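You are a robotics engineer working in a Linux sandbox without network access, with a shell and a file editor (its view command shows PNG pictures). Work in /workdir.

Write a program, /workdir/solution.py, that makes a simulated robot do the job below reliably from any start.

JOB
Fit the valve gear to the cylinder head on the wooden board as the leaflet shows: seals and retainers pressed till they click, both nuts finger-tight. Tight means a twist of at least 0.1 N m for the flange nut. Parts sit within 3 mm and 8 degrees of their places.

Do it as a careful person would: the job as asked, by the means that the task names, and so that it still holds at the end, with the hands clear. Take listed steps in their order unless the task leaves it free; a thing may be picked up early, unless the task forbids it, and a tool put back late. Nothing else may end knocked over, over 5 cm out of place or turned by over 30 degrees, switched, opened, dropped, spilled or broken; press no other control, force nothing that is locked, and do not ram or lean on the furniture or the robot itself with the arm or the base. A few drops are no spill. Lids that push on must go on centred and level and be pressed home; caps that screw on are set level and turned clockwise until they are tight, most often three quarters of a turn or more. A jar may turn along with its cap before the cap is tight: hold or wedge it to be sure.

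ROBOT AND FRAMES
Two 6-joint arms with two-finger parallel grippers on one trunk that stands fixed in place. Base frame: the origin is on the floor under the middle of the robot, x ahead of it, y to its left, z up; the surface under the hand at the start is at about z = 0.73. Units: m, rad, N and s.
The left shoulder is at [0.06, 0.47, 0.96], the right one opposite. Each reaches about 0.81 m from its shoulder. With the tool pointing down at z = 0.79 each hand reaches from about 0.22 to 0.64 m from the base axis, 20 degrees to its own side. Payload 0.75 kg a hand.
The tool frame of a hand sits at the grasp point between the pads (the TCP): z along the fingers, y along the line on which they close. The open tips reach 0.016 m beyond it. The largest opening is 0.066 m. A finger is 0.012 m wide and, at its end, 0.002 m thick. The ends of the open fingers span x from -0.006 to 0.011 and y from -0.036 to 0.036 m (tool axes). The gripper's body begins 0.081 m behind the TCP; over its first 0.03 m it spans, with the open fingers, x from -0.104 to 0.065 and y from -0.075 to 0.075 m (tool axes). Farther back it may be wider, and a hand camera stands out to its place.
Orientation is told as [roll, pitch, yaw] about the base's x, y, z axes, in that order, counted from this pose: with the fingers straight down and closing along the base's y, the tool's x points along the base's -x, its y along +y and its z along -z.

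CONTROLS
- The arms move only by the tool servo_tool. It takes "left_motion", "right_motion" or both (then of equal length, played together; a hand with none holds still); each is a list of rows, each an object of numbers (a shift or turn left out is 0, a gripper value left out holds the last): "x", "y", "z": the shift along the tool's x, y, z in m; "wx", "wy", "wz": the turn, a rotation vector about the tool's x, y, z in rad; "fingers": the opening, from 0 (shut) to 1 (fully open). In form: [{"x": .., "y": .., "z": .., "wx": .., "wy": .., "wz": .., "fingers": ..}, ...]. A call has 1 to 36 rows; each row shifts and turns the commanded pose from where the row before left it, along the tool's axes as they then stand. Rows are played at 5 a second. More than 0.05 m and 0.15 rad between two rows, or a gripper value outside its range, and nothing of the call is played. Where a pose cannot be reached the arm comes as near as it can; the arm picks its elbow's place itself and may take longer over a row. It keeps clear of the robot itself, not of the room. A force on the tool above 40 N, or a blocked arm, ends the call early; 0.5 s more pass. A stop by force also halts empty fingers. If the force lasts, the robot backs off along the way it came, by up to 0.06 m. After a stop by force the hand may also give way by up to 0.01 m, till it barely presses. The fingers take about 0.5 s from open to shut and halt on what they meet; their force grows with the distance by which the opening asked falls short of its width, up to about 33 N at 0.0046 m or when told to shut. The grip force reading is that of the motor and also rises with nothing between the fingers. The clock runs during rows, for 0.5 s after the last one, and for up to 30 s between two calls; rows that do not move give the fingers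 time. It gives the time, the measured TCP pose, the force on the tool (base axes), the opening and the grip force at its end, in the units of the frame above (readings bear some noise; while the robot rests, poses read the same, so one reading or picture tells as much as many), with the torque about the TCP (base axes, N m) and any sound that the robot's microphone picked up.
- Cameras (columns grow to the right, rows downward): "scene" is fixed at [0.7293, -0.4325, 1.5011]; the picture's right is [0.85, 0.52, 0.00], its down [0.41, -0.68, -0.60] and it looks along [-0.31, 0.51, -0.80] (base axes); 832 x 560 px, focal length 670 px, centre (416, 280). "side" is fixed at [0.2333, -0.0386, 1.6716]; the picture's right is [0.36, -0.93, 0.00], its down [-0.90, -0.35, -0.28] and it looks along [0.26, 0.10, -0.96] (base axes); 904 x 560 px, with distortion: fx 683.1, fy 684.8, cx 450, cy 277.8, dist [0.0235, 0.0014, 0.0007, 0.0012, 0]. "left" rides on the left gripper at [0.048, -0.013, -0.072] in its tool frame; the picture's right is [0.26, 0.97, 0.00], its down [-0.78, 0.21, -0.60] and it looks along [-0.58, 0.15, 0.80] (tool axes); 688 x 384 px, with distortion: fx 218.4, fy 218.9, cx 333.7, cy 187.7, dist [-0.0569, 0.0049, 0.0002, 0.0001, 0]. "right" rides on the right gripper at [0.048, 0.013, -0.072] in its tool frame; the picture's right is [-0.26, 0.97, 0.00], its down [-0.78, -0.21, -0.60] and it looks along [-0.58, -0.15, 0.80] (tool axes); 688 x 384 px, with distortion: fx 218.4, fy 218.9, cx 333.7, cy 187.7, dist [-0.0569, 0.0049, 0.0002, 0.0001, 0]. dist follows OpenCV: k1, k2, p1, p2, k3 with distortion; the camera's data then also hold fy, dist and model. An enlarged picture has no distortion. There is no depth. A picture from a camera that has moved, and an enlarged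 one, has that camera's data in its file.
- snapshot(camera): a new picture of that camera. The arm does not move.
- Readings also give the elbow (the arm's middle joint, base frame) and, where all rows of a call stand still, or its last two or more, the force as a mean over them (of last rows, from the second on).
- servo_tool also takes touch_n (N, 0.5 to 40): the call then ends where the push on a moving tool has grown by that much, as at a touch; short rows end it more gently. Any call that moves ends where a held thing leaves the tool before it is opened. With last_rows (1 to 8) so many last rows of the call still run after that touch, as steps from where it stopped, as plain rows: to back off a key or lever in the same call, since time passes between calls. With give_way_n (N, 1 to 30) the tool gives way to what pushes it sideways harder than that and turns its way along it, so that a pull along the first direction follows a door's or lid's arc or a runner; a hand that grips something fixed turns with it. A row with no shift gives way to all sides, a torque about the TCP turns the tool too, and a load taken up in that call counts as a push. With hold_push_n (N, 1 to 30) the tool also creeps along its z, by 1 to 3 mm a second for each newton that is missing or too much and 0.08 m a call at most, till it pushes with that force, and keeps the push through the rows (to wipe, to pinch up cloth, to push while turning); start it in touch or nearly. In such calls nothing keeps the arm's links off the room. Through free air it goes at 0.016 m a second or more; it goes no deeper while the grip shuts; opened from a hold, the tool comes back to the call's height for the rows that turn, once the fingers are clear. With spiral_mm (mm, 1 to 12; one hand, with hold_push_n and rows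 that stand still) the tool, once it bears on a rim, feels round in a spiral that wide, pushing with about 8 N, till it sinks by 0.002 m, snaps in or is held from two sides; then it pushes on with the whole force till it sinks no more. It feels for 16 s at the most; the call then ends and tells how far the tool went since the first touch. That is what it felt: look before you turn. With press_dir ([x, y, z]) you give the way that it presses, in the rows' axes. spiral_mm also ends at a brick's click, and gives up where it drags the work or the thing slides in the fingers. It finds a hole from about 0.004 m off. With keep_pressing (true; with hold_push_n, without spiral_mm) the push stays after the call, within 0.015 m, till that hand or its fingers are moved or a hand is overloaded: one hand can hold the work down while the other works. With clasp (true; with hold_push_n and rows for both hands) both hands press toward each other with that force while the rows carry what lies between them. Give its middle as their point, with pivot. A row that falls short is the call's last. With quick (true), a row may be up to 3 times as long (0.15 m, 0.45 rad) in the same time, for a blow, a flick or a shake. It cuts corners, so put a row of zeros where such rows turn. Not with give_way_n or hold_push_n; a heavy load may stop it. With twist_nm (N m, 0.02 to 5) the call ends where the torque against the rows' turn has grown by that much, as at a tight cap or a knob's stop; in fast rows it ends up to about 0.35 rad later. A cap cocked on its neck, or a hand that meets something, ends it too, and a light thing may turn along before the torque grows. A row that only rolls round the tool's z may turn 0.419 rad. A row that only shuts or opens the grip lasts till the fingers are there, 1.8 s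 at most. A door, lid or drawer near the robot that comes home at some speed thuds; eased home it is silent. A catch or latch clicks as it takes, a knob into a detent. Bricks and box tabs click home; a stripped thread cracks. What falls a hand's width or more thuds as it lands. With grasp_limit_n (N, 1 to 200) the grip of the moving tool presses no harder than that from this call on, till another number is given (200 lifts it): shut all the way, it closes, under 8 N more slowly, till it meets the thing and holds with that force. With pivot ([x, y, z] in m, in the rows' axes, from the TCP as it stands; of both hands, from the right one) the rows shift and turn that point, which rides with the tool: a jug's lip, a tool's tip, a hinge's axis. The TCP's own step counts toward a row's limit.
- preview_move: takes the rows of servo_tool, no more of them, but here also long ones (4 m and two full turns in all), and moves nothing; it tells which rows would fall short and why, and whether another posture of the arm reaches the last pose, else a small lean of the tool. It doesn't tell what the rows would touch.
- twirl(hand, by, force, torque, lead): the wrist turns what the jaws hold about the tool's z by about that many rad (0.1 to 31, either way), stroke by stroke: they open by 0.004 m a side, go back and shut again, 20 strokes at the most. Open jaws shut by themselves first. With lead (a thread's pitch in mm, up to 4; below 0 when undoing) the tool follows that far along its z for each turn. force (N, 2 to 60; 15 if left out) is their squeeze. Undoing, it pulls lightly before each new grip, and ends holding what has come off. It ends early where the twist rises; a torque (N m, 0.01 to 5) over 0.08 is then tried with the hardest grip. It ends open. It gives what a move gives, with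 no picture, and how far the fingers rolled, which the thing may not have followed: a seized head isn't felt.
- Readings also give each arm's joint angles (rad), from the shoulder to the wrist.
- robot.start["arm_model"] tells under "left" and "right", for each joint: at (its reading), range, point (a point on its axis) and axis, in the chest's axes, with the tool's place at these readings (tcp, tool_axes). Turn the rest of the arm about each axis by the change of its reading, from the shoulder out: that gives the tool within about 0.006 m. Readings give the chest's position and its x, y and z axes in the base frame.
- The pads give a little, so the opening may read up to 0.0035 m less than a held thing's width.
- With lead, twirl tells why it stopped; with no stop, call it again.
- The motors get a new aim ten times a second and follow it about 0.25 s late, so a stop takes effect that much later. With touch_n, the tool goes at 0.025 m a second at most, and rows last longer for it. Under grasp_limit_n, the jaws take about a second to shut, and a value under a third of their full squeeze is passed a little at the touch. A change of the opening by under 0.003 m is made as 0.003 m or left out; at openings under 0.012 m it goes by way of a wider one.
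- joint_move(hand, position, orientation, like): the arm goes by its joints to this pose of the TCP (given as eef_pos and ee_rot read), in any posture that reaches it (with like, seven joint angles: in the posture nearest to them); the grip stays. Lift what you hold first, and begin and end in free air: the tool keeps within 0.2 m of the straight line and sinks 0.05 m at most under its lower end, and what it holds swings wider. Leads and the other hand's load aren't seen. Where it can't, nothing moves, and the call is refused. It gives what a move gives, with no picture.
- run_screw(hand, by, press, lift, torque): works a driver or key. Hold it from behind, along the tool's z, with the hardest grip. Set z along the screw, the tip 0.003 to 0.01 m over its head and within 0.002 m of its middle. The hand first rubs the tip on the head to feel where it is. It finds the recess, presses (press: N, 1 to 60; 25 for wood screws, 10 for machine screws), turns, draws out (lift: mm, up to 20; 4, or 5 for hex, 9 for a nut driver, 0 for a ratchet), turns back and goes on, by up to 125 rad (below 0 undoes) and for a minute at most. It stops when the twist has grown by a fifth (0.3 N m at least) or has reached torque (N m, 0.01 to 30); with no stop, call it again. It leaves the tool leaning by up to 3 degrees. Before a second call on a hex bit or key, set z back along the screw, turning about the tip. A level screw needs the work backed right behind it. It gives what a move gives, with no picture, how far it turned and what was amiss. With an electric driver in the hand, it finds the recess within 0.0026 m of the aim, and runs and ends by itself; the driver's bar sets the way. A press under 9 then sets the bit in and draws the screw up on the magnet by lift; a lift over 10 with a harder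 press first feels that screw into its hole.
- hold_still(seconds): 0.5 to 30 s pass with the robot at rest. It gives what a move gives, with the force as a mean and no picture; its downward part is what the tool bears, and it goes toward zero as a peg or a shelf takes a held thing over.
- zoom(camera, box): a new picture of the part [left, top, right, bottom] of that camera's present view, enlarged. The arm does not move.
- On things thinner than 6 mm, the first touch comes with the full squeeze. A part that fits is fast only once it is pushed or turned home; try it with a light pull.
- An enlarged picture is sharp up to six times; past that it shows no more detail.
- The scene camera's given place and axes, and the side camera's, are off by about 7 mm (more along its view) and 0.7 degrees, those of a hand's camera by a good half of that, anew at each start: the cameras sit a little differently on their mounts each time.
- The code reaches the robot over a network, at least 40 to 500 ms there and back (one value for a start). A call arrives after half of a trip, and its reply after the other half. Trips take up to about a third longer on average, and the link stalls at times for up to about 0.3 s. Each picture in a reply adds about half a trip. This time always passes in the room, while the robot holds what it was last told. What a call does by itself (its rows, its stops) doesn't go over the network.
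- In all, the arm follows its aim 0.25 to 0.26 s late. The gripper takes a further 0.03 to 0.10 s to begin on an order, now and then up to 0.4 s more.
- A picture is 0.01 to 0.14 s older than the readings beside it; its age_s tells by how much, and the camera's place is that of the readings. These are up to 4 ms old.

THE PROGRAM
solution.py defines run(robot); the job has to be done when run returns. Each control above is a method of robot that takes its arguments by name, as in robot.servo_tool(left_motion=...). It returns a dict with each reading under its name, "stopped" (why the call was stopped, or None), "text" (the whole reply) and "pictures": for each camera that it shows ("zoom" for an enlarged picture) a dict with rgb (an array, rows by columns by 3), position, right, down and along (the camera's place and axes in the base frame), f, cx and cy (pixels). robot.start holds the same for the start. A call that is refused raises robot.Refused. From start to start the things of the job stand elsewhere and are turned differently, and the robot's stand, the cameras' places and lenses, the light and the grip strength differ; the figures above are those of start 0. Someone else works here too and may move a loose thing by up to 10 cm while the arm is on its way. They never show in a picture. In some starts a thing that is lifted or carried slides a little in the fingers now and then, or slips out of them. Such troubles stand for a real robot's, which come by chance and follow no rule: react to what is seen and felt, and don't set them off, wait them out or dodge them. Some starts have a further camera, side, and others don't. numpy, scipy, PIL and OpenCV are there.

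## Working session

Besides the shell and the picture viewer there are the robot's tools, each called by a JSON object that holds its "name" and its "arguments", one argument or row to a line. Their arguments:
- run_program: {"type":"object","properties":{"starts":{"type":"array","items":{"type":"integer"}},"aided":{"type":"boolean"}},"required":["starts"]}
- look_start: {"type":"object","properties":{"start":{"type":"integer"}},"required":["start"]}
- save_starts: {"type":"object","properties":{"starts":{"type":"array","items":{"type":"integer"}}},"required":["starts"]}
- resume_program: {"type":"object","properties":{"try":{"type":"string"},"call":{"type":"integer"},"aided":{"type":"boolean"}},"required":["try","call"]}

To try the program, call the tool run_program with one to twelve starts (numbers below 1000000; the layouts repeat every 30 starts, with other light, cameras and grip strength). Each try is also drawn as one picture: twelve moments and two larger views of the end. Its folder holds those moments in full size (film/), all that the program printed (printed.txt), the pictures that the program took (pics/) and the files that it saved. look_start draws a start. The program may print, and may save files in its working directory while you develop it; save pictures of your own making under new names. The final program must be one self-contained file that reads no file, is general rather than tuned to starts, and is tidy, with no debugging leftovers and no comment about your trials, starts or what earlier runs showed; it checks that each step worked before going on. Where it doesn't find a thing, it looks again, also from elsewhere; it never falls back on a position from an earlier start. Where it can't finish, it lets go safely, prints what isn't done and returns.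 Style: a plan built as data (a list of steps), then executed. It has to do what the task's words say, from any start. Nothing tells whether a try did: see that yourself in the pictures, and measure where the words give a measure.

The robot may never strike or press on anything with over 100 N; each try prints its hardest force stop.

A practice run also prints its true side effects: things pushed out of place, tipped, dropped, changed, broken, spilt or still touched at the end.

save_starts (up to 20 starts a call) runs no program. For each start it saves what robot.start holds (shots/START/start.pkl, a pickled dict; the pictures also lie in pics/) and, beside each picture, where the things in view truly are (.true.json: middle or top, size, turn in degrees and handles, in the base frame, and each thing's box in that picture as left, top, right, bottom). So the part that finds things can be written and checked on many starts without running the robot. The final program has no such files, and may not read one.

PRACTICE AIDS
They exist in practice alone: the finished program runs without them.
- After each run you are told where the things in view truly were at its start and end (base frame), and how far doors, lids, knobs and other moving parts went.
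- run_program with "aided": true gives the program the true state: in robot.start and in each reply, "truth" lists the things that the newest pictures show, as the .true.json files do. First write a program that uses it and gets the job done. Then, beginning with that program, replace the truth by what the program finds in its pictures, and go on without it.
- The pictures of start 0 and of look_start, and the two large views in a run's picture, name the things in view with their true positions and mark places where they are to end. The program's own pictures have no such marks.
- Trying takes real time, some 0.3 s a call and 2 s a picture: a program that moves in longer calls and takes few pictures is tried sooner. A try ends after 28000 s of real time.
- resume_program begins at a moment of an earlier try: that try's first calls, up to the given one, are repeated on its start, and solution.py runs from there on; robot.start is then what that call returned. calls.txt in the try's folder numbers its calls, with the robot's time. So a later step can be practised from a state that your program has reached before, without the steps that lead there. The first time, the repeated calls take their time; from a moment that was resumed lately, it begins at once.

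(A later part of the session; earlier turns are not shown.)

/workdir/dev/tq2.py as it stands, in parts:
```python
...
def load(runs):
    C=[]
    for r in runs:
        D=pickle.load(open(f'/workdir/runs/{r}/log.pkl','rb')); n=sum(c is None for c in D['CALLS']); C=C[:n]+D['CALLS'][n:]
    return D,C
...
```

{"name": "run_program", "arguments": {
  "starts": [59,116,4003,9017,15000,271,33332,70026,129,500020]
}}

```text
start 59: the program ran to its end; ended at 2783 s after 1619 calls; force stops 0; side effects: none; picture: runs/039_start59/film.png
truly, at the start (base frame, m): spring seat middle [0.479, 0.127, 0.752], turned -90.0 degrees; inner valve spring middle [0.536, 0.127, 0.759], turned -90.0 degrees; outer valve spring middle [0.536, 0.18, 0.759], turned -90.0 degrees; spring seat middle [0.479, -0.097, 0.752], turned -90.0 degrees; inner valve spring middle [0.536, -0.097, 0.759], turned -90.0 degrees; outer valve spring middle [0.536, -0.15, 0.759], turned -90.0 degrees; rocker carrier middle [0.595, -0.168, 0.751], turned -90.0 degrees; stem seal middle [0.479, 0.175, 0.748], turned -90.0 degrees; spring retainer middle [0.597, 0.123, 0.748], turned -90.0 degrees; flange nut middle [0.479, 0.22, 0.748], turned -90.0 degrees; stem seal middle [0.479, -0.145, 0.748], turned -90.0 degrees; spring retainer middle [0.597, -0.093, 0.748], turned -90.0 degrees; flange nut middle [0.479, -0.19, 0.748], turned -90.0 degrees; float bowl middle [0.482, -0.27, 0.752], turned -90.0 degrees; lapped cylinder head middle [0.541, 0.016, 0.806], turned -90.0 degrees; parts board middle [0.539, 0.015, 0.742], turned -90.0 degrees
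truly, at the end (base frame, m): spring seat middle [0.564, 0.012, 0.8], turned -51.0 degrees; inner valve spring middle [0.563, 0.012, 0.817], turned -104.0 degrees; outer valve spring middle [0.514, 0.009, 0.817], turned -50.0 degrees; spring seat middle [0.516, 0.01, 0.8], turned -122.0 degrees; inner valve spring middle [0.515, 0.01, 0.817], turned -122.0 degrees; outer valve spring middle [0.562, 0.012, 0.817], turned -140.0 degrees; rocker carrier middle [0.539, 0.01, 0.847], turned -88.0 degrees; stem seal middle [0.564, 0.012, 0.814], turned -175.0 degrees; spring retainer middle [0.564, 0.012, 0.835], turned -85.0 degrees; flange nut middle [0.539, 0.043, 0.862], turned -84.0 degrees; stem seal middle [0.516, 0.01, 0.814], turned -25.0 degrees; spring retainer middle [0.516, 0.01, 0.835], turned -114.0 degrees; flange nut middle [0.541, -0.021, 0.862], turned -121.0 degrees; jet baffle middle [0.467, -0.34, 0.735], turned -90.0 degrees; float bowl middle [0.482, -0.27, 0.752], turned -90.0 degrees; bowl nut middle [0.527, -0.335, 0.737], turned -90.0 degrees
fit outer spring 1 of 2: the outer spring does not go down its post
The valve gear is fitted.

start 116: the program ran to its end; ended at 2296 s after 1256 calls; force stops 0; side effects: none; picture: runs/039_start116/film.png
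truly, at the start (base frame, m): spring seat middle [0.479, 0.127, 0.752], turned -90.0 degrees; inner valve spring middle [0.536, 0.127, 0.759], turned -90.0 degrees; outer valve spring middle [0.536, 0.18, 0.759], turned -90.0 degrees; spring seat middle [0.479, -0.097, 0.752], turned -90.0 degrees; inner valve spring middle [0.536, -0.097, 0.759], turned -90.0 degrees; outer valve spring middle [0.536, -0.15, 0.759], turned -90.0 degrees; rocker carrier middle [0.595, -0.168, 0.751], turned -90.0 degrees; stem seal middle [0.479, 0.175, 0.748], turned -90.0 degrees; spring retainer middle [0.597, 0.123, 0.748], turned -90.0 degrees; flange nut middle [0.479, 0.22, 0.748], turned -90.0 degrees; stem seal middle [0.479, -0.145, 0.748], turned -90.0 degrees; spring retainer middle [0.597, -0.093, 0.748], turned -90.0 degrees; flange nut middle [0.479, -0.19, 0.748], turned -90.0 degrees; float bowl middle [0.482, -0.27, 0.752], turned -90.0 degrees; jet baffle middle [0.467, -0.34, 0.735], turned -90.0 degrees; lapped cylinder head middle [0.541, 0.016, 0.806], turned -90.0 degrees
truly, at the end (base frame, m): spring seat middle [0.571, 0.01, 0.8], turned -42.0 degrees; inner valve spring middle [0.571, 0.01, 0.817], turned -79.0 degrees; outer valve spring middle [0.572, 0.009, 0.817], turned -34.0 degrees; spring seat middle [0.523, 0.011, 0.8], turned -145.0 degrees; inner valve spring middle [0.524, 0.01, 0.817], turned -124.0 degrees; outer valve spring middle [0.525, 0.01, 0.817], turned -163.0 degrees; rocker carrier middle [0.547, 0.01, 0.847], turned -91.0 degrees; stem seal middle [0.571, 0.01, 0.814], turned -156.0 degrees; spring retainer middle [0.571, 0.01, 0.835], turned -100.0 degrees; flange nut middle [0.547, 0.042, 0.862], turned -141.0 degrees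; stem seal middle [0.523, 0.011, 0.814], turned -167.0 degrees; spring retainer middle [0.523, 0.011, 0.835], turned -127.0 degrees; flange nut middle [0.546, -0.022, 0.862], turned -117.0 degrees; jet baffle middle [0.467, -0.34, 0.735], turned -90.0 degrees; float bowl middle [0.482, -0.27, 0.752], turned -90.0 degrees; bowl nut middle [0.527, -0.335, 0.737], turned -90.0 degrees
The valve gear is fitted.

start 4003: the program ran to its end; ended at 1119 s after 779 calls; force stops 0; side effects: none; picture: runs/039_start4003/film.png
truly, at the start (base frame, m): spring seat middle [0.479, 0.127, 0.752], turned -90.0 degrees; inner valve spring middle [0.536, 0.127, 0.759], turned -90.0 degrees; outer valve spring middle [0.536, 0.18, 0.759], turned -90.0 degrees; spring seat middle [0.479, -0.097, 0.752], turned -90.0 degrees; inner valve spring middle [0.536, -0.097, 0.759], turned -90.0 degrees; outer valve spring middle [0.536, -0.15, 0.759], turned -90.0 degrees; rocker carrier middle [0.595, -0.168, 0.751], turned -90.0 degrees; stem seal middle [0.479, 0.175, 0.748], turned -90.0 degrees; spring retainer middle [0.597, 0.123, 0.748], turned -90.0 degrees; flange nut middle [0.479, 0.22, 0.748], turned -90.0 degrees; stem seal middle [0.479, -0.145, 0.748], turned -90.0 degrees; spring retainer middle [0.597, -0.093, 0.748], turned -90.0 degrees; flange nut middle [0.479, -0.19, 0.748], turned -90.0 degrees; float bowl middle [0.482, -0.27, 0.752], turned -90.0 degrees; jet baffle middle [0.467, -0.34, 0.735], turned -90.0 degrees; bowl nut middle [0.527, -0.335, 0.737], turned -90.0 degrees
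truly, at the end (base frame, m): spring seat middle [0.562, 0.015, 0.8], turned -149.0 degrees; inner valve spring middle [0.562, 0.015, 0.817], turned -122.0 degrees; outer valve spring middle [0.56, 0.015, 0.817], turned -122.0 degrees; spring seat middle [0.515, 0.015, 0.8], turned -118.0 degrees; inner valve spring middle [0.515, 0.015, 0.817], turned -109.0 degrees; outer valve spring middle [0.514, 0.015, 0.817], turned -91.0 degrees; rocker carrier middle [0.595, -0.187, 0.751], turned -90.0 degrees; stem seal middle [0.563, 0.015, 0.814], turned -173.0 degrees; spring retainer middle [0.563, 0.015, 0.835], turned -87.0 degrees; flange nut middle [0.479, 0.22, 0.748], turned -90.0 degrees; stem seal middle [0.515, 0.015, 0.814], turned -27.0 degrees; spring retainer middle [0.515, 0.015, 0.835], turned -118.0 degrees; flange nut middle [0.479, -0.19, 0.748], turned -90.0 degrees; jet baffle middle [0.467, -0.34, 0.735], turned -90.0 degrees; float bowl middle [0.482, -0.27, 0.752], turned -90.0 degrees; bowl nut middle [0.527, -0.335, 0.737], turned -90.0 degrees
fit rocker carrier 1 of 1: out of the right arm's reach
fit rocker carrier 1 of 1: there is no way to put the rocker carrier back
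fit rocker carrier 1 of 1: there is no way to put the rocker carrier back
fit rocker carrier 1 of 1: there is no way to put the rocker carrier back
fit rocker carrier 1 of 1: there is no way to put the rocker carrier back
fit rocker carrier 1 of 1: there is no way to put the rocker carrier back
let go: there is no way to put the rocker carrier back
let go: there is no way to put the rocker carrier back
let go: there is no way to put the rocker carrier back
let go: there is no way to put the rocker carrier back
let go: there is no way to put the rocker carrier back
let go: there is no way to put the rocker carrier back
take the hands clear: there is no way to put the rocker carrier back
Not done: fit rocker carrier 1 of 1, fit flange nut 1 of 2, fit flange nut 2 of 2

start 9017: the program ran to its end; ended at 2010 s after 1164 calls; force stops 0; side effects: none; picture: runs/039_start9017/film.png
truly, at the start (base frame, m): spring seat middle [0.479, 0.127, 0.752], turned -90.0 degrees; inner valve spring middle [0.536, 0.127, 0.759], turned -90.0 degrees; outer valve spring middle [0.536, 0.18, 0.759], turned -90.0 degrees; spring seat middle [0.479, -0.097, 0.752], turned -90.0 degrees; inner valve spring middle [0.536, -0.097, 0.759], turned -90.0 degrees; outer valve spring middle [0.536, -0.15, 0.759], turned -90.0 degrees; rocker carrier middle [0.595, -0.168, 0.751], turned -90.0 degrees; stem seal middle [0.479, 0.175, 0.748], turned -90.0 degrees; spring retainer middle [0.597, 0.123, 0.748], turned -90.0 degrees; flange nut middle [0.479, 0.22, 0.748], turned -90.0 degrees; stem seal middle [0.479, -0.145, 0.748], turned -90.0 degrees; spring retainer middle [0.597, -0.093, 0.748], turned -90.0 degrees; flange nut middle [0.479, -0.19, 0.748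], turned -90.0 degrees; float bowl middle [0.482, -0.27, 0.752], turned -90.0 degrees; lapped cylinder head middle [0.54, 0.016, 0.806], turned -90.0 degrees; jet baffle middle [0.467, -0.34, 0.735], turned -90.0 degrees
truly, at the end (base frame, m): spring seat middle [0.564, 0.013, 0.8], turned -145.0 degrees; inner valve spring middle [0.564, 0.014, 0.817], turned -120.0 degrees; outer valve spring middle [0.564, 0.015, 0.817], turned -120.0 degrees; spring seat middle [0.517, 0.014, 0.8], turned 178.0 degrees; inner valve spring middle [0.517, 0.014, 0.817], turned -136.0 degrees; outer valve spring middle [0.518, 0.015, 0.817], turned -172.0 degrees; rocker carrier middle [0.54, 0.014, 0.847], turned -91.0 degrees; stem seal middle [0.564, 0.013, 0.814], turned -174.0 degrees; spring retainer middle [0.564, 0.013, 0.835], turned -93.0 degrees; flange nut middle [0.541, 0.045, 0.862], turned -142.0 degrees; stem seal middle [0.516, 0.014, 0.814], turned -33.0 degrees; spring retainer middle [0.516, 0.014, 0.835], turned -126.0 degrees; flange nut middle [0.54, -0.019, 0.862], turned -121.0 degrees; jet baffle middle [0.467, -0.34, 0.735], turned -90.0 degrees; float bowl middle [0.482, -0.27, 0.752], turned -90.0 degrees; bowl nut middle [0.527, -0.335, 0.737], turned -90.0 degrees
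The valve gear is fitted.

start 15000: the program ran to its end; ended at 2094 s after 1333 calls; force stops 0; side effects: none; picture: runs/039_start15000/film.png
truly, at the start (base frame, m): spring seat middle [0.479, 0.127, 0.752], turned -90.0 degrees; inner valve spring middle [0.536, 0.127, 0.759], turned -90.0 degrees; outer valve spring middle [0.536, 0.18, 0.759], turned -90.0 degrees; spring seat middle [0.479, -0.097, 0.752], turned -90.0 degrees; inner valve spring middle [0.536, -0.097, 0.759], turned -90.0 degrees; outer valve spring middle [0.536, -0.15, 0.759], turned -90.0 degrees; rocker carrier middle [0.595, -0.168, 0.751], turned -90.0 degrees; stem seal middle [0.479, 0.175, 0.748], turned -90.0 degrees; spring retainer middle [0.597, 0.123, 0.748], turned -90.0 degrees; flange nut middle [0.479, 0.22, 0.748], turned -90.0 degrees; stem seal middle [0.479, -0.145, 0.748], turned -90.0 degrees; spring retainer middle [0.597, -0.093, 0.748], turned -90.0 degrees; flange nut middle [0.479, -0.19, 0.748], turned -90.0 degrees; lapped cylinder head middle [0.541, 0.016, 0.806], turned -90.0 degrees; parts board middle [0.539, 0.015, 0.742], turned -90.0 degrees; float bowl middle [0.482, -0.27, 0.752], turned -90.0 degrees
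truly, at the end (base frame, m): spring seat middle [0.564, 0.012, 0.8], turned -43.0 degrees; inner valve spring middle [0.564, 0.012, 0.817], turned -86.0 degrees; outer valve spring middle [0.563, 0.013, 0.817], turned -36.0 degrees; spring seat middle [0.516, 0.012, 0.8], turned -92.0 degrees; inner valve spring middle [0.516, 0.013, 0.817], turned -113.0 degrees; outer valve spring middle [0.515, 0.014, 0.817], turned -41.0 degrees; rocker carrier middle [0.54, 0.011, 0.847], turned -90.0 degrees; stem seal middle [0.564, 0.012, 0.814], turned -36.0 degrees; spring retainer middle [0.564, 0.012, 0.835], turned -89.0 degrees; flange nut middle [0.54, 0.044, 0.862], turned -86.0 degrees; stem seal middle [0.516, 0.012, 0.814], turned -37.0 degrees; spring retainer middle [0.516, 0.012, 0.835], turned -125.0 degrees; flange nut middle [0.541, -0.02, 0.862], turned -63.0 degrees; jet baffle middle [0.467, -0.34, 0.735], turned -90.0 degrees; float bowl middle [0.482, -0.27, 0.752], turned -90.0 degrees; bowl nut middle [0.527, -0.335, 0.737], turned -90.0 degrees
The valve gear is fitted.

start 271: the program ran to its end; ended at 1847 s after 1155 calls; force stops 0; side effects: none; picture: runs/039_start271/film.png
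truly, at the start (base frame, m): spring seat middle [0.479, 0.127, 0.752], turned -90.0 degrees; inner valve spring middle [0.536, 0.127, 0.759], turned -90.0 degrees; outer valve spring middle [0.536, 0.18, 0.759], turned -90.0 degrees; spring seat middle [0.479, -0.097, 0.752], turned -90.0 degrees; inner valve spring middle [0.536, -0.097, 0.759], turned -90.0 degrees; outer valve spring middle [0.536, -0.15, 0.759], turned -90.0 degrees; rocker carrier middle [0.595, -0.168, 0.751], turned -90.0 degrees; stem seal middle [0.479, 0.175, 0.748], turned -90.0 degrees; spring retainer middle [0.597, 0.123, 0.748], turned -90.0 degrees; flange nut middle [0.479, 0.22, 0.748], turned -90.0 degrees; stem seal middle [0.479, -0.145, 0.748], turned -90.0 degrees; spring retainer middle [0.597, -0.093, 0.748], turned -90.0 degrees; flange nut middle [0.479, -0.19, 0.748], turned -90.0 degrees; float bowl middle [0.482, -0.27, 0.752], turned -90.0 degrees; jet baffle middle [0.467, -0.34, 0.735], turned -90.0 degrees; bowl nut middle [0.527, -0.335, 0.737], turned -90.0 degrees
truly, at the end (base frame, m): spring seat middle [0.563, 0.012, 0.8], turned -150.0 degrees; inner valve spring middle [0.563, 0.013, 0.817], turned -109.0 degrees; outer valve spring middle [0.562, 0.013, 0.817], turned 179.0 degrees; spring seat middle [0.515, 0.013, 0.8], turned -123.0 degrees; inner valve spring middle [0.515, 0.013, 0.817], turned -121.0 degrees; outer valve spring middle [0.514, 0.014, 0.817], turned -97.0 degrees; rocker carrier middle [0.539, 0.012, 0.847], turned -91.0 degrees; stem seal middle [0.564, 0.012, 0.814], turned -173.0 degrees; spring retainer middle [0.564, 0.012, 0.835], turned -88.0 degrees; flange nut middle [0.54, 0.045, 0.862], turned -143.0 degrees; stem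 seal middle [0.516, 0.013, 0.814], turned -163.0 degrees; spring retainer middle [0.516, 0.013, 0.835], turned -111.0 degrees; flange nut middle [0.539, -0.019, 0.862], turned -118.0 degrees; jet baffle middle [0.467, -0.34, 0.735], turned -90.0 degrees; float bowl middle [0.482, -0.27, 0.752], turned -90.0 degrees; bowl nut middle [0.527, -0.335, 0.737], turned -90.0 degrees
The valve gear is fitted.

start 33332: the program ran to its end; ended at 2241 s after 1285 calls; force stops 0; side effects: none; picture: runs/039_start33332/film.png
truly, at the start (base frame, m): spring seat middle [0.479, 0.127, 0.752], turned -90.0 degrees; inner valve spring middle [0.536, 0.127, 0.759], turned -90.0 degrees; outer valve spring middle [0.536, 0.18, 0.759], turned -90.0 degrees; spring seat middle [0.479, -0.097, 0.752], turned -90.0 degrees; inner valve spring middle [0.536, -0.097, 0.759], turned -90.0 degrees; outer valve spring middle [0.536, -0.15, 0.759], turned -90.0 degrees; rocker carrier middle [0.595, -0.168, 0.751], turned -90.0 degrees; stem seal middle [0.479, 0.175, 0.748], turned -90.0 degrees; spring retainer middle [0.597, 0.123, 0.748], turned -90.0 degrees; flange nut middle [0.479, 0.22, 0.748], turned -90.0 degrees; stem seal middle [0.479, -0.145, 0.748], turned -90.0 degrees; spring retainer middle [0.597, -0.093, 0.748], turned -90.0 degrees; flange nut middle [0.479, -0.19, 0.748], turned -90.0 degrees; lapped cylinder head middle [0.54, 0.016, 0.806], turned -90.0 degrees; parts board middle [0.539, 0.015, 0.742], turned -90.0 degrees; float bowl middle [0.482, -0.27, 0.752], turned -90.0 degrees
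truly, at the end (base frame, m): spring seat middle [0.569, 0.01, 0.8], turned -43.0 degrees; inner valve spring middle [0.569, 0.01, 0.817], turned -88.0 degrees; outer valve spring middle [0.57, 0.009, 0.817], turned -32.0 degrees; spring seat middle [0.521, 0.012, 0.8], turned -88.0 degrees; inner valve spring middle [0.522, 0.012, 0.817], turned -114.0 degrees; outer valve spring middle [0.522, 0.011, 0.817], turned -97.0 degrees; rocker carrier middle [0.545, 0.01, 0.847], turned -91.0 degrees; stem seal middle [0.568, 0.011, 0.814], turned -46.0 degrees; spring retainer middle [0.568, 0.011, 0.835], turned -97.0 degrees; flange nut middle [0.545, 0.043, 0.862], turned -87.0 degrees; stem seal middle [0.52, 0.012, 0.814], turned -42.0 degrees; spring retainer middle [0.52, 0.012, 0.835], turned -122.0 degrees; flange nut middle [0.544, -0.021, 0.862], turned -65.0 degrees; jet baffle middle [0.467, -0.34, 0.735], turned -90.0 degrees; float bowl middle [0.482, -0.27, 0.752], turned -90.0 degrees; bowl nut middle [0.527, -0.335, 0.737], turned -90.0 degrees
The valve gear is fitted.

start 70026: the program ran to its end; ended at 2334 s after 1324 calls; force stops 0; side effects: none; picture: runs/039_start70026/film.png
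truly, at the start (base frame, m): spring seat middle [0.479, 0.127, 0.752], turned -90.0 degrees; inner valve spring middle [0.536, 0.127, 0.759], turned -90.0 degrees; outer valve spring middle [0.536, 0.18, 0.759], turned -90.0 degrees; spring seat middle [0.479, -0.097, 0.752], turned -90.0 degrees; inner valve spring middle [0.536, -0.097, 0.759], turned -90.0 degrees; outer valve spring middle [0.536, -0.15, 0.759], turned -90.0 degrees; rocker carrier middle [0.595, -0.168, 0.751], turned -90.0 degrees; stem seal middle [0.479, 0.175, 0.748], turned -90.0 degrees; spring retainer middle [0.597, 0.123, 0.748], turned -90.0 degrees; flange nut middle [0.479, 0.22, 0.748], turned -90.0 degrees; stem seal middle [0.479, -0.145, 0.748], turned -90.0 degrees; spring retainer middle [0.597, -0.093, 0.748], turned -90.0 degrees; flange nut middle [0.479, -0.19, 0.748], turned -90.0 degrees; float bowl middle [0.482, -0.27, 0.752], turned -90.0 degrees; lapped cylinder head middle [0.541, 0.016, 0.806], turned -90.0 degrees; jet baffle middle [0.467, -0.34, 0.735], turned -90.0 degrees
truly, at the end (base frame, m): spring seat middle [0.567, 0.012, 0.8], turned -47.0 degrees; inner valve spring middle [0.567, 0.012, 0.817], turned -82.0 degrees; outer valve spring middle [0.567, 0.011, 0.817], turned -49.0 degrees; spring seat middle [0.519, 0.012, 0.8], turned -110.0 degrees; inner valve spring middle [0.519, 0.012, 0.817], turned -107.0 degrees; outer valve spring middle [0.52, 0.011, 0.817], turned -94.0 degrees; rocker carrier middle [0.543, 0.012, 0.847], turned -89.0 degrees; stem seal middle [0.567, 0.012, 0.814], turned -28.0 degrees; spring retainer middle [0.567, 0.012, 0.835], turned -95.0 degrees; flange nut middle [0.543, 0.044, 0.862], turned -86.0 degrees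; stem seal middle [0.519, 0.012, 0.814], turned -26.0 degrees; spring retainer middle [0.519, 0.012, 0.835], turned -116.0 degrees; flange nut middle [0.543, -0.02, 0.862], turned -64.0 degrees; jet baffle middle [0.467, -0.34, 0.735], turned -90.0 degrees; float bowl middle [0.482, -0.27, 0.752], turned -90.0 degrees; bowl nut middle [0.527, -0.335, 0.737], turned -90.0 degrees
The valve gear is fitted.

start 129: the program ran to its end; ended at 1977 s after 1251 calls; force stops 0; side effects: none; picture: runs/039_start129/film.png
truly, at the start (base frame, m): spring seat middle [0.479, 0.127, 0.752], turned -90.0 degrees; inner valve spring middle [0.536, 0.127, 0.759], turned -90.0 degrees; outer valve spring middle [0.536, 0.18, 0.759], turned -90.0 degrees; spring seat middle [0.479, -0.097, 0.752], turned -90.0 degrees; inner valve spring middle [0.536, -0.097, 0.759], turned -90.0 degrees; outer valve spring middle [0.536, -0.15, 0.759], turned -90.0 degrees; rocker carrier middle [0.595, -0.168, 0.751], turned -90.0 degrees; stem seal middle [0.479, 0.175, 0.748], turned -90.0 degrees; spring retainer middle [0.597, 0.123, 0.748], turned -90.0 degrees; flange nut middle [0.479, 0.22, 0.748], turned -90.0 degrees; stem seal middle [0.479, -0.145, 0.748], turned -90.0 degrees; spring retainer middle [0.597, -0.093, 0.748], turned -90.0 degrees; flange nut middle [0.479, -0.19, 0.748], turned -90.0 degrees; float bowl middle [0.482, -0.27, 0.752], turned -90.0 degrees; lapped cylinder head middle [0.541, 0.016, 0.806], turned -90.0 degrees; parts board middle [0.539, 0.015, 0.742], turned -90.0 degrees
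truly, at the end (base frame, m): spring seat middle [0.564, 0.006, 0.8], turned -147.0 degrees; inner valve spring middle [0.564, 0.007, 0.817], turned -123.0 degrees; outer valve spring middle [0.563, 0.008, 0.817], turned -123.0 degrees; spring seat middle [0.516, 0.009, 0.8], turned -111.0 degrees; inner valve spring middle [0.516, 0.01, 0.817], turned -115.0 degrees; outer valve spring middle [0.515, 0.01, 0.817], turned -96.0 degrees; rocker carrier middle [0.54, 0.007, 0.847], turned -93.0 degrees; stem seal middle [0.565, 0.006, 0.814], turned 178.0 degrees; spring retainer middle [0.565, 0.006, 0.835], turned -91.0 degrees; flange nut middle [0.543, 0.04, 0.862], turned -143.0 degrees; stem seal middle [0.517, 0.009, 0.814], turned -47.0 degrees; spring retainer middle [0.517, 0.009, 0.835], turned -129.0 degrees; flange nut middle [0.539, -0.024, 0.862], turned -67.0 degrees; jet baffle middle [0.467, -0.34, 0.735], turned -90.0 degrees; float bowl middle [0.482, -0.27, 0.752], turned -90.0 degrees; bowl nut middle [0.527, -0.335, 0.737], turned -90.0 degrees
The valve gear is fitted.

start 500020: the program ran to its end; ended at 2056 s after 1262 calls; force stops 0; side effects: none; picture: runs/039_start500020/film.png
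truly, at the start (base frame, m): spring seat middle [0.479, 0.127, 0.752], turned -90.0 degrees; inner valve spring middle [0.536, 0.127, 0.759], turned -90.0 degrees; outer valve spring middle [0.536, 0.18, 0.759], turned -90.0 degrees; spring seat middle [0.479, -0.097, 0.752], turned -90.0 degrees; inner valve spring middle [0.536, -0.097, 0.759], turned -90.0 degrees; outer valve spring middle [0.536, -0.15, 0.759], turned -90.0 degrees; rocker carrier middle [0.595, -0.168, 0.751], turned -90.0 degrees; stem seal middle [0.479, 0.175, 0.748], turned -90.0 degrees; spring retainer middle [0.597, 0.123, 0.748], turned -90.0 degrees; flange nut middle [0.479, 0.22, 0.748], turned -90.0 degrees; stem seal middle [0.479, -0.145, 0.748], turned -90.0 degrees; spring retainer middle [0.597, -0.093, 0.748], turned -90.0 degrees; flange nut middle [0.479, -0.19, 0.748], turned -90.0 degrees; lapped cylinder head middle [0.54, 0.016, 0.806], turned -90.0 degrees; parts board middle [0.539, 0.015, 0.742], turned -90.0 degrees; float bowl middle [0.482, -0.27, 0.752], turned -90.0 degrees
truly, at the end (base frame, m): spring seat middle [0.565, 0.015, 0.8], turned -158.0 degrees; inner valve spring middle [0.565, 0.015, 0.817], turned -63.0 degrees; outer valve spring middle [0.564, 0.016, 0.817], turned -31.0 degrees; spring seat middle [0.517, 0.015, 0.8], turned -128.0 degrees; inner valve spring middle [0.517, 0.016, 0.817], turned -114.0 degrees; outer valve spring middle [0.516, 0.016, 0.817], turned -99.0 degrees; rocker carrier middle [0.54, 0.015, 0.847], turned -90.0 degrees; stem seal middle [0.565, 0.015, 0.814], turned 173.0 degrees; spring retainer middle [0.565, 0.015, 0.835], turned -95.0 degrees; flange nut middle [0.541, 0.047, 0.862], turned -80.0 degrees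; stem seal middle [0.517, 0.015, 0.814], turned -45.0 degrees; spring retainer middle [0.517, 0.015, 0.835], turned -125.0 degrees; flange nut middle [0.541, -0.017, 0.862], turned -62.0 degrees; jet baffle middle [0.467, -0.34, 0.735], turned -90.0 degrees; float bowl middle [0.482, -0.27, 0.752], turned -90.0 degrees; bowl nut middle [0.527, -0.335, 0.737], turned -90.0 degrees
The valve gear is fitted.
```

```bash
cd /workdir; tail -32 runs/039_start4003/calls.txt | tr '\n' ';'; ls runs/039_start4003/pics | tail -12; cat dev/shf.py; grep -A32 "MARK 13" runs/029_start13/notes.txt | cut -c1-170
```

```text
748 1073.5 s servo_tool;749 1074.5 s servo_tool;750 1074.6 s zoom;751 1075.1 s zoom;752 1076.7 s servo_tool;753 1078.1 s servo_tool;754 1079.1 s servo_tool;755 1079.2 s zoom;756 1079.7 s zoom;757 1081.4 s servo_tool;758 1081.5 s zoom;759 1083.1 s servo_tool;760 1084.5 s servo_tool;761 1085.5 s servo_tool;762 1085.6 s zoom;763 1086.1 s zoom;764 1091.2 s servo_tool;765 1093.0 s servo_tool;766 1095.0 s servo_tool;767 1097.0 s servo_tool;768 1099.0 s servo_tool;769 1101.0 s servo_tool;770 1101.8 s servo_tool;771 1102.6 s servo_tool;772 1103.4 s servo_tool;773 1104.2 s servo_tool;774 1105.0 s servo_tool;775 1106.2 s servo_tool;776 1112.7 s servo_tool;777 1112.8 s zoom;778 1115.2 s servo_tool;779 1119.2 s servo_tool;811_zoom.json
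811_zoom.png
812_zoom.json
812_zoom.png
814_zoom.json
814_zoom.png
818_zoom.json
818_zoom.png
819_zoom.json
819_zoom.png
833_zoom.json
833_zoom.png
# shf.py RUN first last cols width : zoom pictures of a final-build try by call number
import sys,glob,cv2,numpy as np
R='/workdir/runs/'+sys.argv[1]; a,b,cols,w=map(int,sys.argv[2:6])
calls=[int(l.split()[0]) for l in open(R+'/calls.txt') if l.split()[-1]=='zoom']
pics=sorted(glob.glob(R+'/pics/*_zoom.png'),key=lambda p:int(p.split('/')[-1].split('_')[0])); print(len(calls),len(pics))
ims=[]
for c,p in zip(calls,pics):
    if a<=c<=b:
        im=cv2.imread(p); W=im.shape[1]; im=(255*(im[:,W//2-230:W//2+230]/255)**.7).astype(np.uint8); im=cv2.resize(im,(w,im.shape[0]*w//im.shape[1]),interpolation=cv2.INTER_AREA)
        cv2.putText(im,str(c),(3,16),0,.55,(0,255,255),1,cv2.LINE_AA); ims.append(im)
while len(ims)%cols: ims.append(ims[0]*0)
cv2.imwrite('/workdir/v/a.png',np.vstack([np.hstack(ims[i:i+cols]) for i in range(0,len(ims),cols)]))
 534 MARK 13 fit rocker carrier 1 of 1
 534 choose rocker carrier (0.0, 0.0) [(5.7, 'r', 40)]
 536 see 0.75 0 [-0.5  0.9 -0.2  4.6 -0.3  0.7]
 536   hover [ -2.1 -11.3   8.8]
 537   hover [ 0.5  0.6 -0.3]
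 538 see 0.74 0 [-0.   0.  -0.3  4.4 -0.1 -0.2]
 538   hover [-0.2 -1.1 -0.7]
 539   hover [-0.2  0.3  0.1]
 545   at [-0.1 -0.2  0.1  4.4  3.9 -2.7]
 547 hold 0.72 0.0174 [-8.4  0.  35.5] [-1.8 -2.2  0.6  6.2 -0.6 -1.3]
 548 bring 2.4 91
 550 hold 0.77 0.0174 [-8.8 -0.2 35.9] [-0.3 -0.2  0.4  2.5 -2.4 -1.3]
 551 head 0.73 [-0.2  0.3  0.4  2.4 -0.5 -0.1]
 551   hover [ 0.4 -3.6 10.5]
 552   hover [-0.7  1.  -3.2]
 553   hover [ 1.1 -0.5 -1.1]
 554   hover [-0.3  1.3  0.8]
 555   hover [-0.7 -1.9  0.1]
 556   hover [-0.9 -0.3 -0.1]
 572 hold 0.72 0.0174 [-9.  -0.4 35.9] [-0.2 -0.3  0.   7.9 -6.2 -4.2]
 572 down True [-1.2 -0.5 40. ] lag 7.3
 575 head 0.7 [-0.5 -0.8 -0.2  2.9 -0.6 -0.4]
 576 on post 0.73 [-0.7 -0.3 39.7] [ 6.2 -3.7]
 576 MARK 14 fit flange nut 1 of 2
 576 choose flange nut (0.0, 32.0) [(2.2, 'l', 25), (3.0, 'l', 30), (4.2, 'l', 35)]
 580 see 0.67 0 [ -0.7  -1.2   0.1  -0.3   0.5 -55. ]
 580   hover [-4.9  0.1 16.2]
 581   hover [ 0.2  0.6 -0.6]
 582 see 0.7 0 [ 0.1 -0.   0.1 -0.4  1.  -1.4]
 582   hover [ 0.3  0.6 -0.4]
 586   at [-0.6 -0.2 -0.5 -2.9 -1.2 -0.2]
 588 hold 0.66 0.013 [ 8.   0.  20.9] [ 0.  -0.2  0.1 -2.3  0.8 -0.2]
 589 bring 0.1 322
```

View /workdir/runs/039_start4003/film.png

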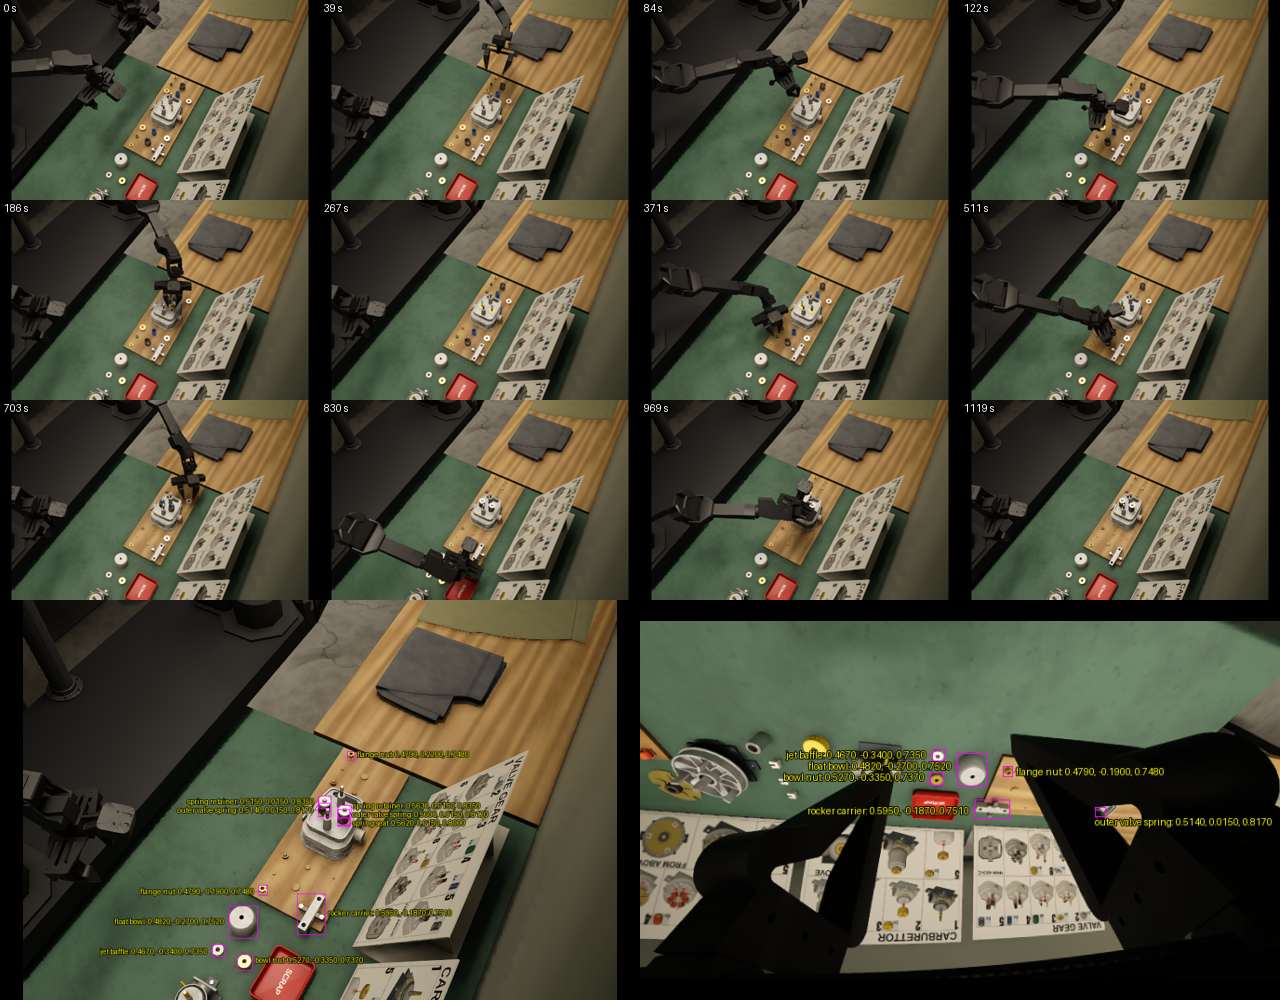

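```bash
cd /workdir; sed -n 690,748p runs/039_start4003/calls.txt | tr '\n' ';'; cd dev; python3 shf.py 039_start4003 700 779 5 270; cat > t58.py <<'E'
import glob,json,numpy as np
np.set_printoptions(precision=3,suppress=True,linewidth=200)
R='/workdir/runs/039_start4003'
calls=[int(l.split()[0]) for l in open(R+'/calls.txt') if l.split()[-1]=='zoom']
pics=sorted(glob.glob(R+'/pics/*_zoom.json'),key=lambda p:int(p.split('/')[-1].split('_')[0]))
for c,p in zip(calls,pics):
    if c>700:
        j=json.load(open(p)); print(c,np.array(j['position']),np.array(j['along']),round(j['f']))
E
python3 t58.py
```

```text
690 1010.7 s servo_tool;691 1010.8 s zoom;692 1012.8 s servo_tool;693 1014.9 s servo_tool;694 1016.9 s servo_tool;695 1018.9 s servo_tool;696 1020.9 s servo_tool;697 1022.9 s servo_tool;698 1024.9 s servo_tool;699 1025.7 s servo_tool;700 1027.4 s servo_tool;701 1029.0 s servo_tool;702 1029.0 s zoom;703 1031.0 s servo_tool;704 1031.1 s zoom;705 1032.3 s servo_tool;706 1033.7 s servo_tool;707 1034.9 s servo_tool;708 1035.0 s zoom;709 1035.5 s zoom;710 1037.0 s servo_tool;711 1038.4 s servo_tool;712 1039.4 s servo_tool;713 1039.5 s zoom;714 1039.9 s zoom;715 1041.4 s servo_tool;716 1042.8 s servo_tool;717 1043.8 s servo_tool;718 1043.9 s zoom;719 1045.5 s servo_tool;720 1046.9 s servo_tool;721 1047.9 s servo_tool;722 1048.0 s zoom;723 1048.4 s zoom;724 1049.9 s servo_tool;725 1051.3 s servo_tool;726 1052.4 s servo_tool;727 1052.5 s zoom;728 1052.9 s zoom;729 1054.6 s servo_tool;730 1056.0 s servo_tool;731 1057.0 s servo_tool;732 1057.1 s zoom;733 1057.5 s zoom;734 1059.1 s servo_tool;735 1060.5 s servo_tool;736 1061.5 s servo_tool;737 1061.6 s zoom;738 1063.2 s servo_tool;739 1064.6 s servo_tool;740 1065.6 s servo_tool;741 1065.7 s zoom;742 1066.3 s zoom;743 1067.9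 s servo_tool;744 1069.4 s servo_tool;745 1070.4 s servo_tool;746 1070.5 s zoom;747 1072.1 s servo_tool;748 1073.5 s servo_tool;178 178
702 [ 0.538 -0.117  0.915] [ 0.062  0.963 -0.264] 499
704 [ 0.54  -0.117  0.915] [ 0.063  0.961 -0.268] 529
708 [ 0.539 -0.12   0.938] [ 0.066  0.972 -0.227] 502
709 [ 0.539 -0.12   0.938] [ 0.066  0.972 -0.227] 455
713 [ 0.54  -0.12   0.939] [ 0.067  0.971 -0.23 ] 498
714 [ 0.54  -0.12   0.939] [ 0.067  0.971 -0.23 ] 455
718 [ 0.54  -0.119  0.942] [ 0.068  0.972 -0.227] 498
722 [ 0.539 -0.121  0.936] [ 0.064  0.97  -0.236] 504
723 [ 0.539 -0.121  0.936] [ 0.064  0.97  -0.236] 458
727 [ 0.54  -0.12   0.942] [ 0.065  0.969 -0.237] 501
728 [ 0.54  -0.12   0.942] [ 0.065  0.969 -0.237] 452
732 [ 0.54  -0.121  0.941] [ 0.064  0.969 -0.24 ] 501
733 [ 0.54  -0.121  0.941] [ 0.064  0.969 -0.24 ] 452
737 [ 0.54 -0.12  0.94] [ 0.063  0.969 -0.241] 501
741 [ 0.54  -0.12   0.942] [ 0.065  0.969 -0.238] 502
742 [ 0.54  -0.12   0.942] [ 0.065  0.969 -0.239] 455
746 [ 0.539 -0.121  0.939] [ 0.062  0.968 -0.245] 498
750 [ 0.54 -0.12  0.94] [ 0.06   0.968 -0.244] 504
751 [ 0.54 -0.12  0.94] [ 0.06   0.968 -0.244] 458
755 [ 0.54  -0.12   0.943] [ 0.064  0.969 -0.239] 506
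756 [ 0.54  -0.12   0.943] [ 0.064  0.969 -0.239] 460
758 [ 0.538 -0.123  0.956] [ 0.075  0.982 -0.175] 502
762 [ 0.539 -0.123  0.947] [ 0.072  0.982 -0.177] 510
763 [ 0.539 -0.123  0.947] [ 0.072  0.982 -0.177] 461
777 [ 0.417 -0.096  1.028] [ 0.622  0.42  -0.661] 637
```

View /workdir/v/a.png

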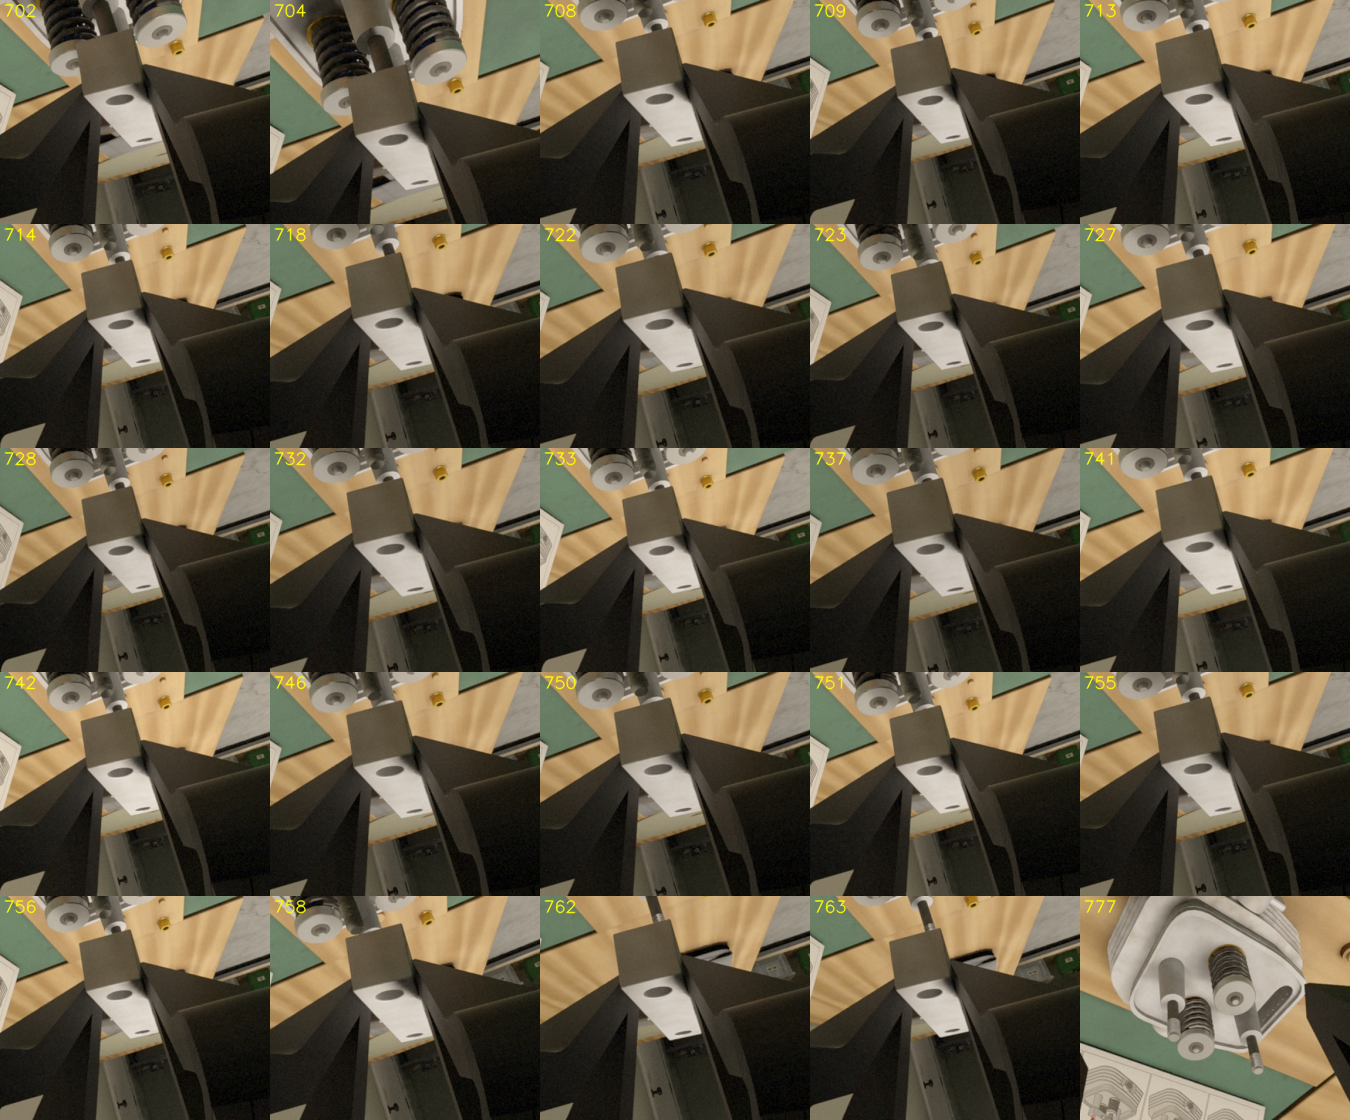

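```bash
cd /workdir/dev; sed -n 600,690p ../runs/039_start4003/calls.txt | awk '{printf "%s:%s%s ", $1,$2,substr($4,1,1)}'; echo; python3 shf.py 039_start4003 610 705 5 270; sed -i 's/if c>700/if 610<=c<=705/' t58.py; python3 t58.py
```

```text
600:895.5s 601:897.5s 602:898.3s 603:899.1s 604:900.7s 605:902.3s 606:902.4z 607:904.4s 608:904.5z 609:906.8s 610:908.9s 611:910.9s 612:912.9s 613:914.9s 614:916.9s 615:918.9s 616:919.7s 617:921.3s 618:922.9s 619:924.5s 620:924.6z 621:926.4s 622:926.5z 623:928.9s 624:929.8s 625:930.7s 626:932.3s 627:933.9s 628:934.0z 629:935.7s 630:935.8z 631:938.1s 632:939.1s 633:940.0s 634:941.6s 635:943.2s 636:943.3z 637:945.2s 638:945.3z 639:947.4s 640:948.3s 641:949.1s 642:950.7s 643:952.3s 644:952.4z 645:953.0z 646:954.7s 647:954.8z 648:957.1s 649:959.1s 650:961.1s 651:963.1s 652:965.1s 653:967.1s 654:967.9s 655:968.7s 656:969.5s 657:969.6z 658:970.0z 659:971.7s 660:971.8z 661:974.1s 662:974.9s 663:976.5s 664:977.2s 665:977.3z 666:979.0s 667:979.1z 668:981.4s 669:983.2s 670:985.2s 671:987.2s 672:989.2s 673:991.2s 674:993.2s 675:994.0s 676:994.1z 677:994.5z 678:996.2s 679:996.3z 680:998.4s 681:1000.4s 682:1002.4s 683:1004.4s 684:1005.2s 685:1006.0s 686:1007.6s 687:1008.4s 688:1008.5z 689:1009.0z 690:1010.7s 
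178 178
620 [ 0.533 -0.108  0.913] [ 0.082  0.966 -0.246] 469
622 [ 0.533 -0.107  0.913] [ 0.08   0.966 -0.246] 483
628 [ 0.535 -0.111  0.913] [ 0.082  0.965 -0.249] 475
630 [ 0.535 -0.111  0.913] [ 0.08   0.965 -0.25 ] 501
636 [ 0.536 -0.111  0.913] [ 0.076  0.967 -0.243] 481
638 [ 0.536 -0.111  0.912] [ 0.079  0.969 -0.236] 496
644 [ 0.535 -0.114  0.911] [ 0.076  0.973 -0.219] 491
645 [ 0.535 -0.114  0.911] [ 0.076  0.973 -0.219] 444
647 [ 0.535 -0.114  0.91 ] [ 0.076  0.974 -0.212] 503
657 [ 0.536 -0.118  0.911] [ 0.064  0.972 -0.226] 491
658 [ 0.536 -0.118  0.911] [ 0.064  0.972 -0.226] 445
660 [ 0.536 -0.118  0.91 ] [ 0.061  0.975 -0.216] 524
665 [ 0.537 -0.114  0.911] [ 0.062  0.973 -0.223] 491
667 [ 0.538 -0.114  0.911] [ 0.061  0.973 -0.223] 505
676 [ 0.54  -0.115  0.92 ] [ 0.062  0.964 -0.259] 497
677 [ 0.54  -0.115  0.92 ] [ 0.062  0.964 -0.259] 452
679 [ 0.542 -0.116  0.914] [ 0.062  0.966 -0.251] 517
688 [ 0.537 -0.116  0.913] [ 0.063  0.967 -0.247] 499
689 [ 0.537 -0.116  0.913] [ 0.063  0.967 -0.247] 452
691 [ 0.537 -0.116  0.913] [ 0.062  0.969 -0.239] 530
702 [ 0.538 -0.117  0.915] [ 0.062  0.963 -0.264] 499
704 [ 0.54  -0.117  0.915] [ 0.063  0.961 -0.268] 529
```

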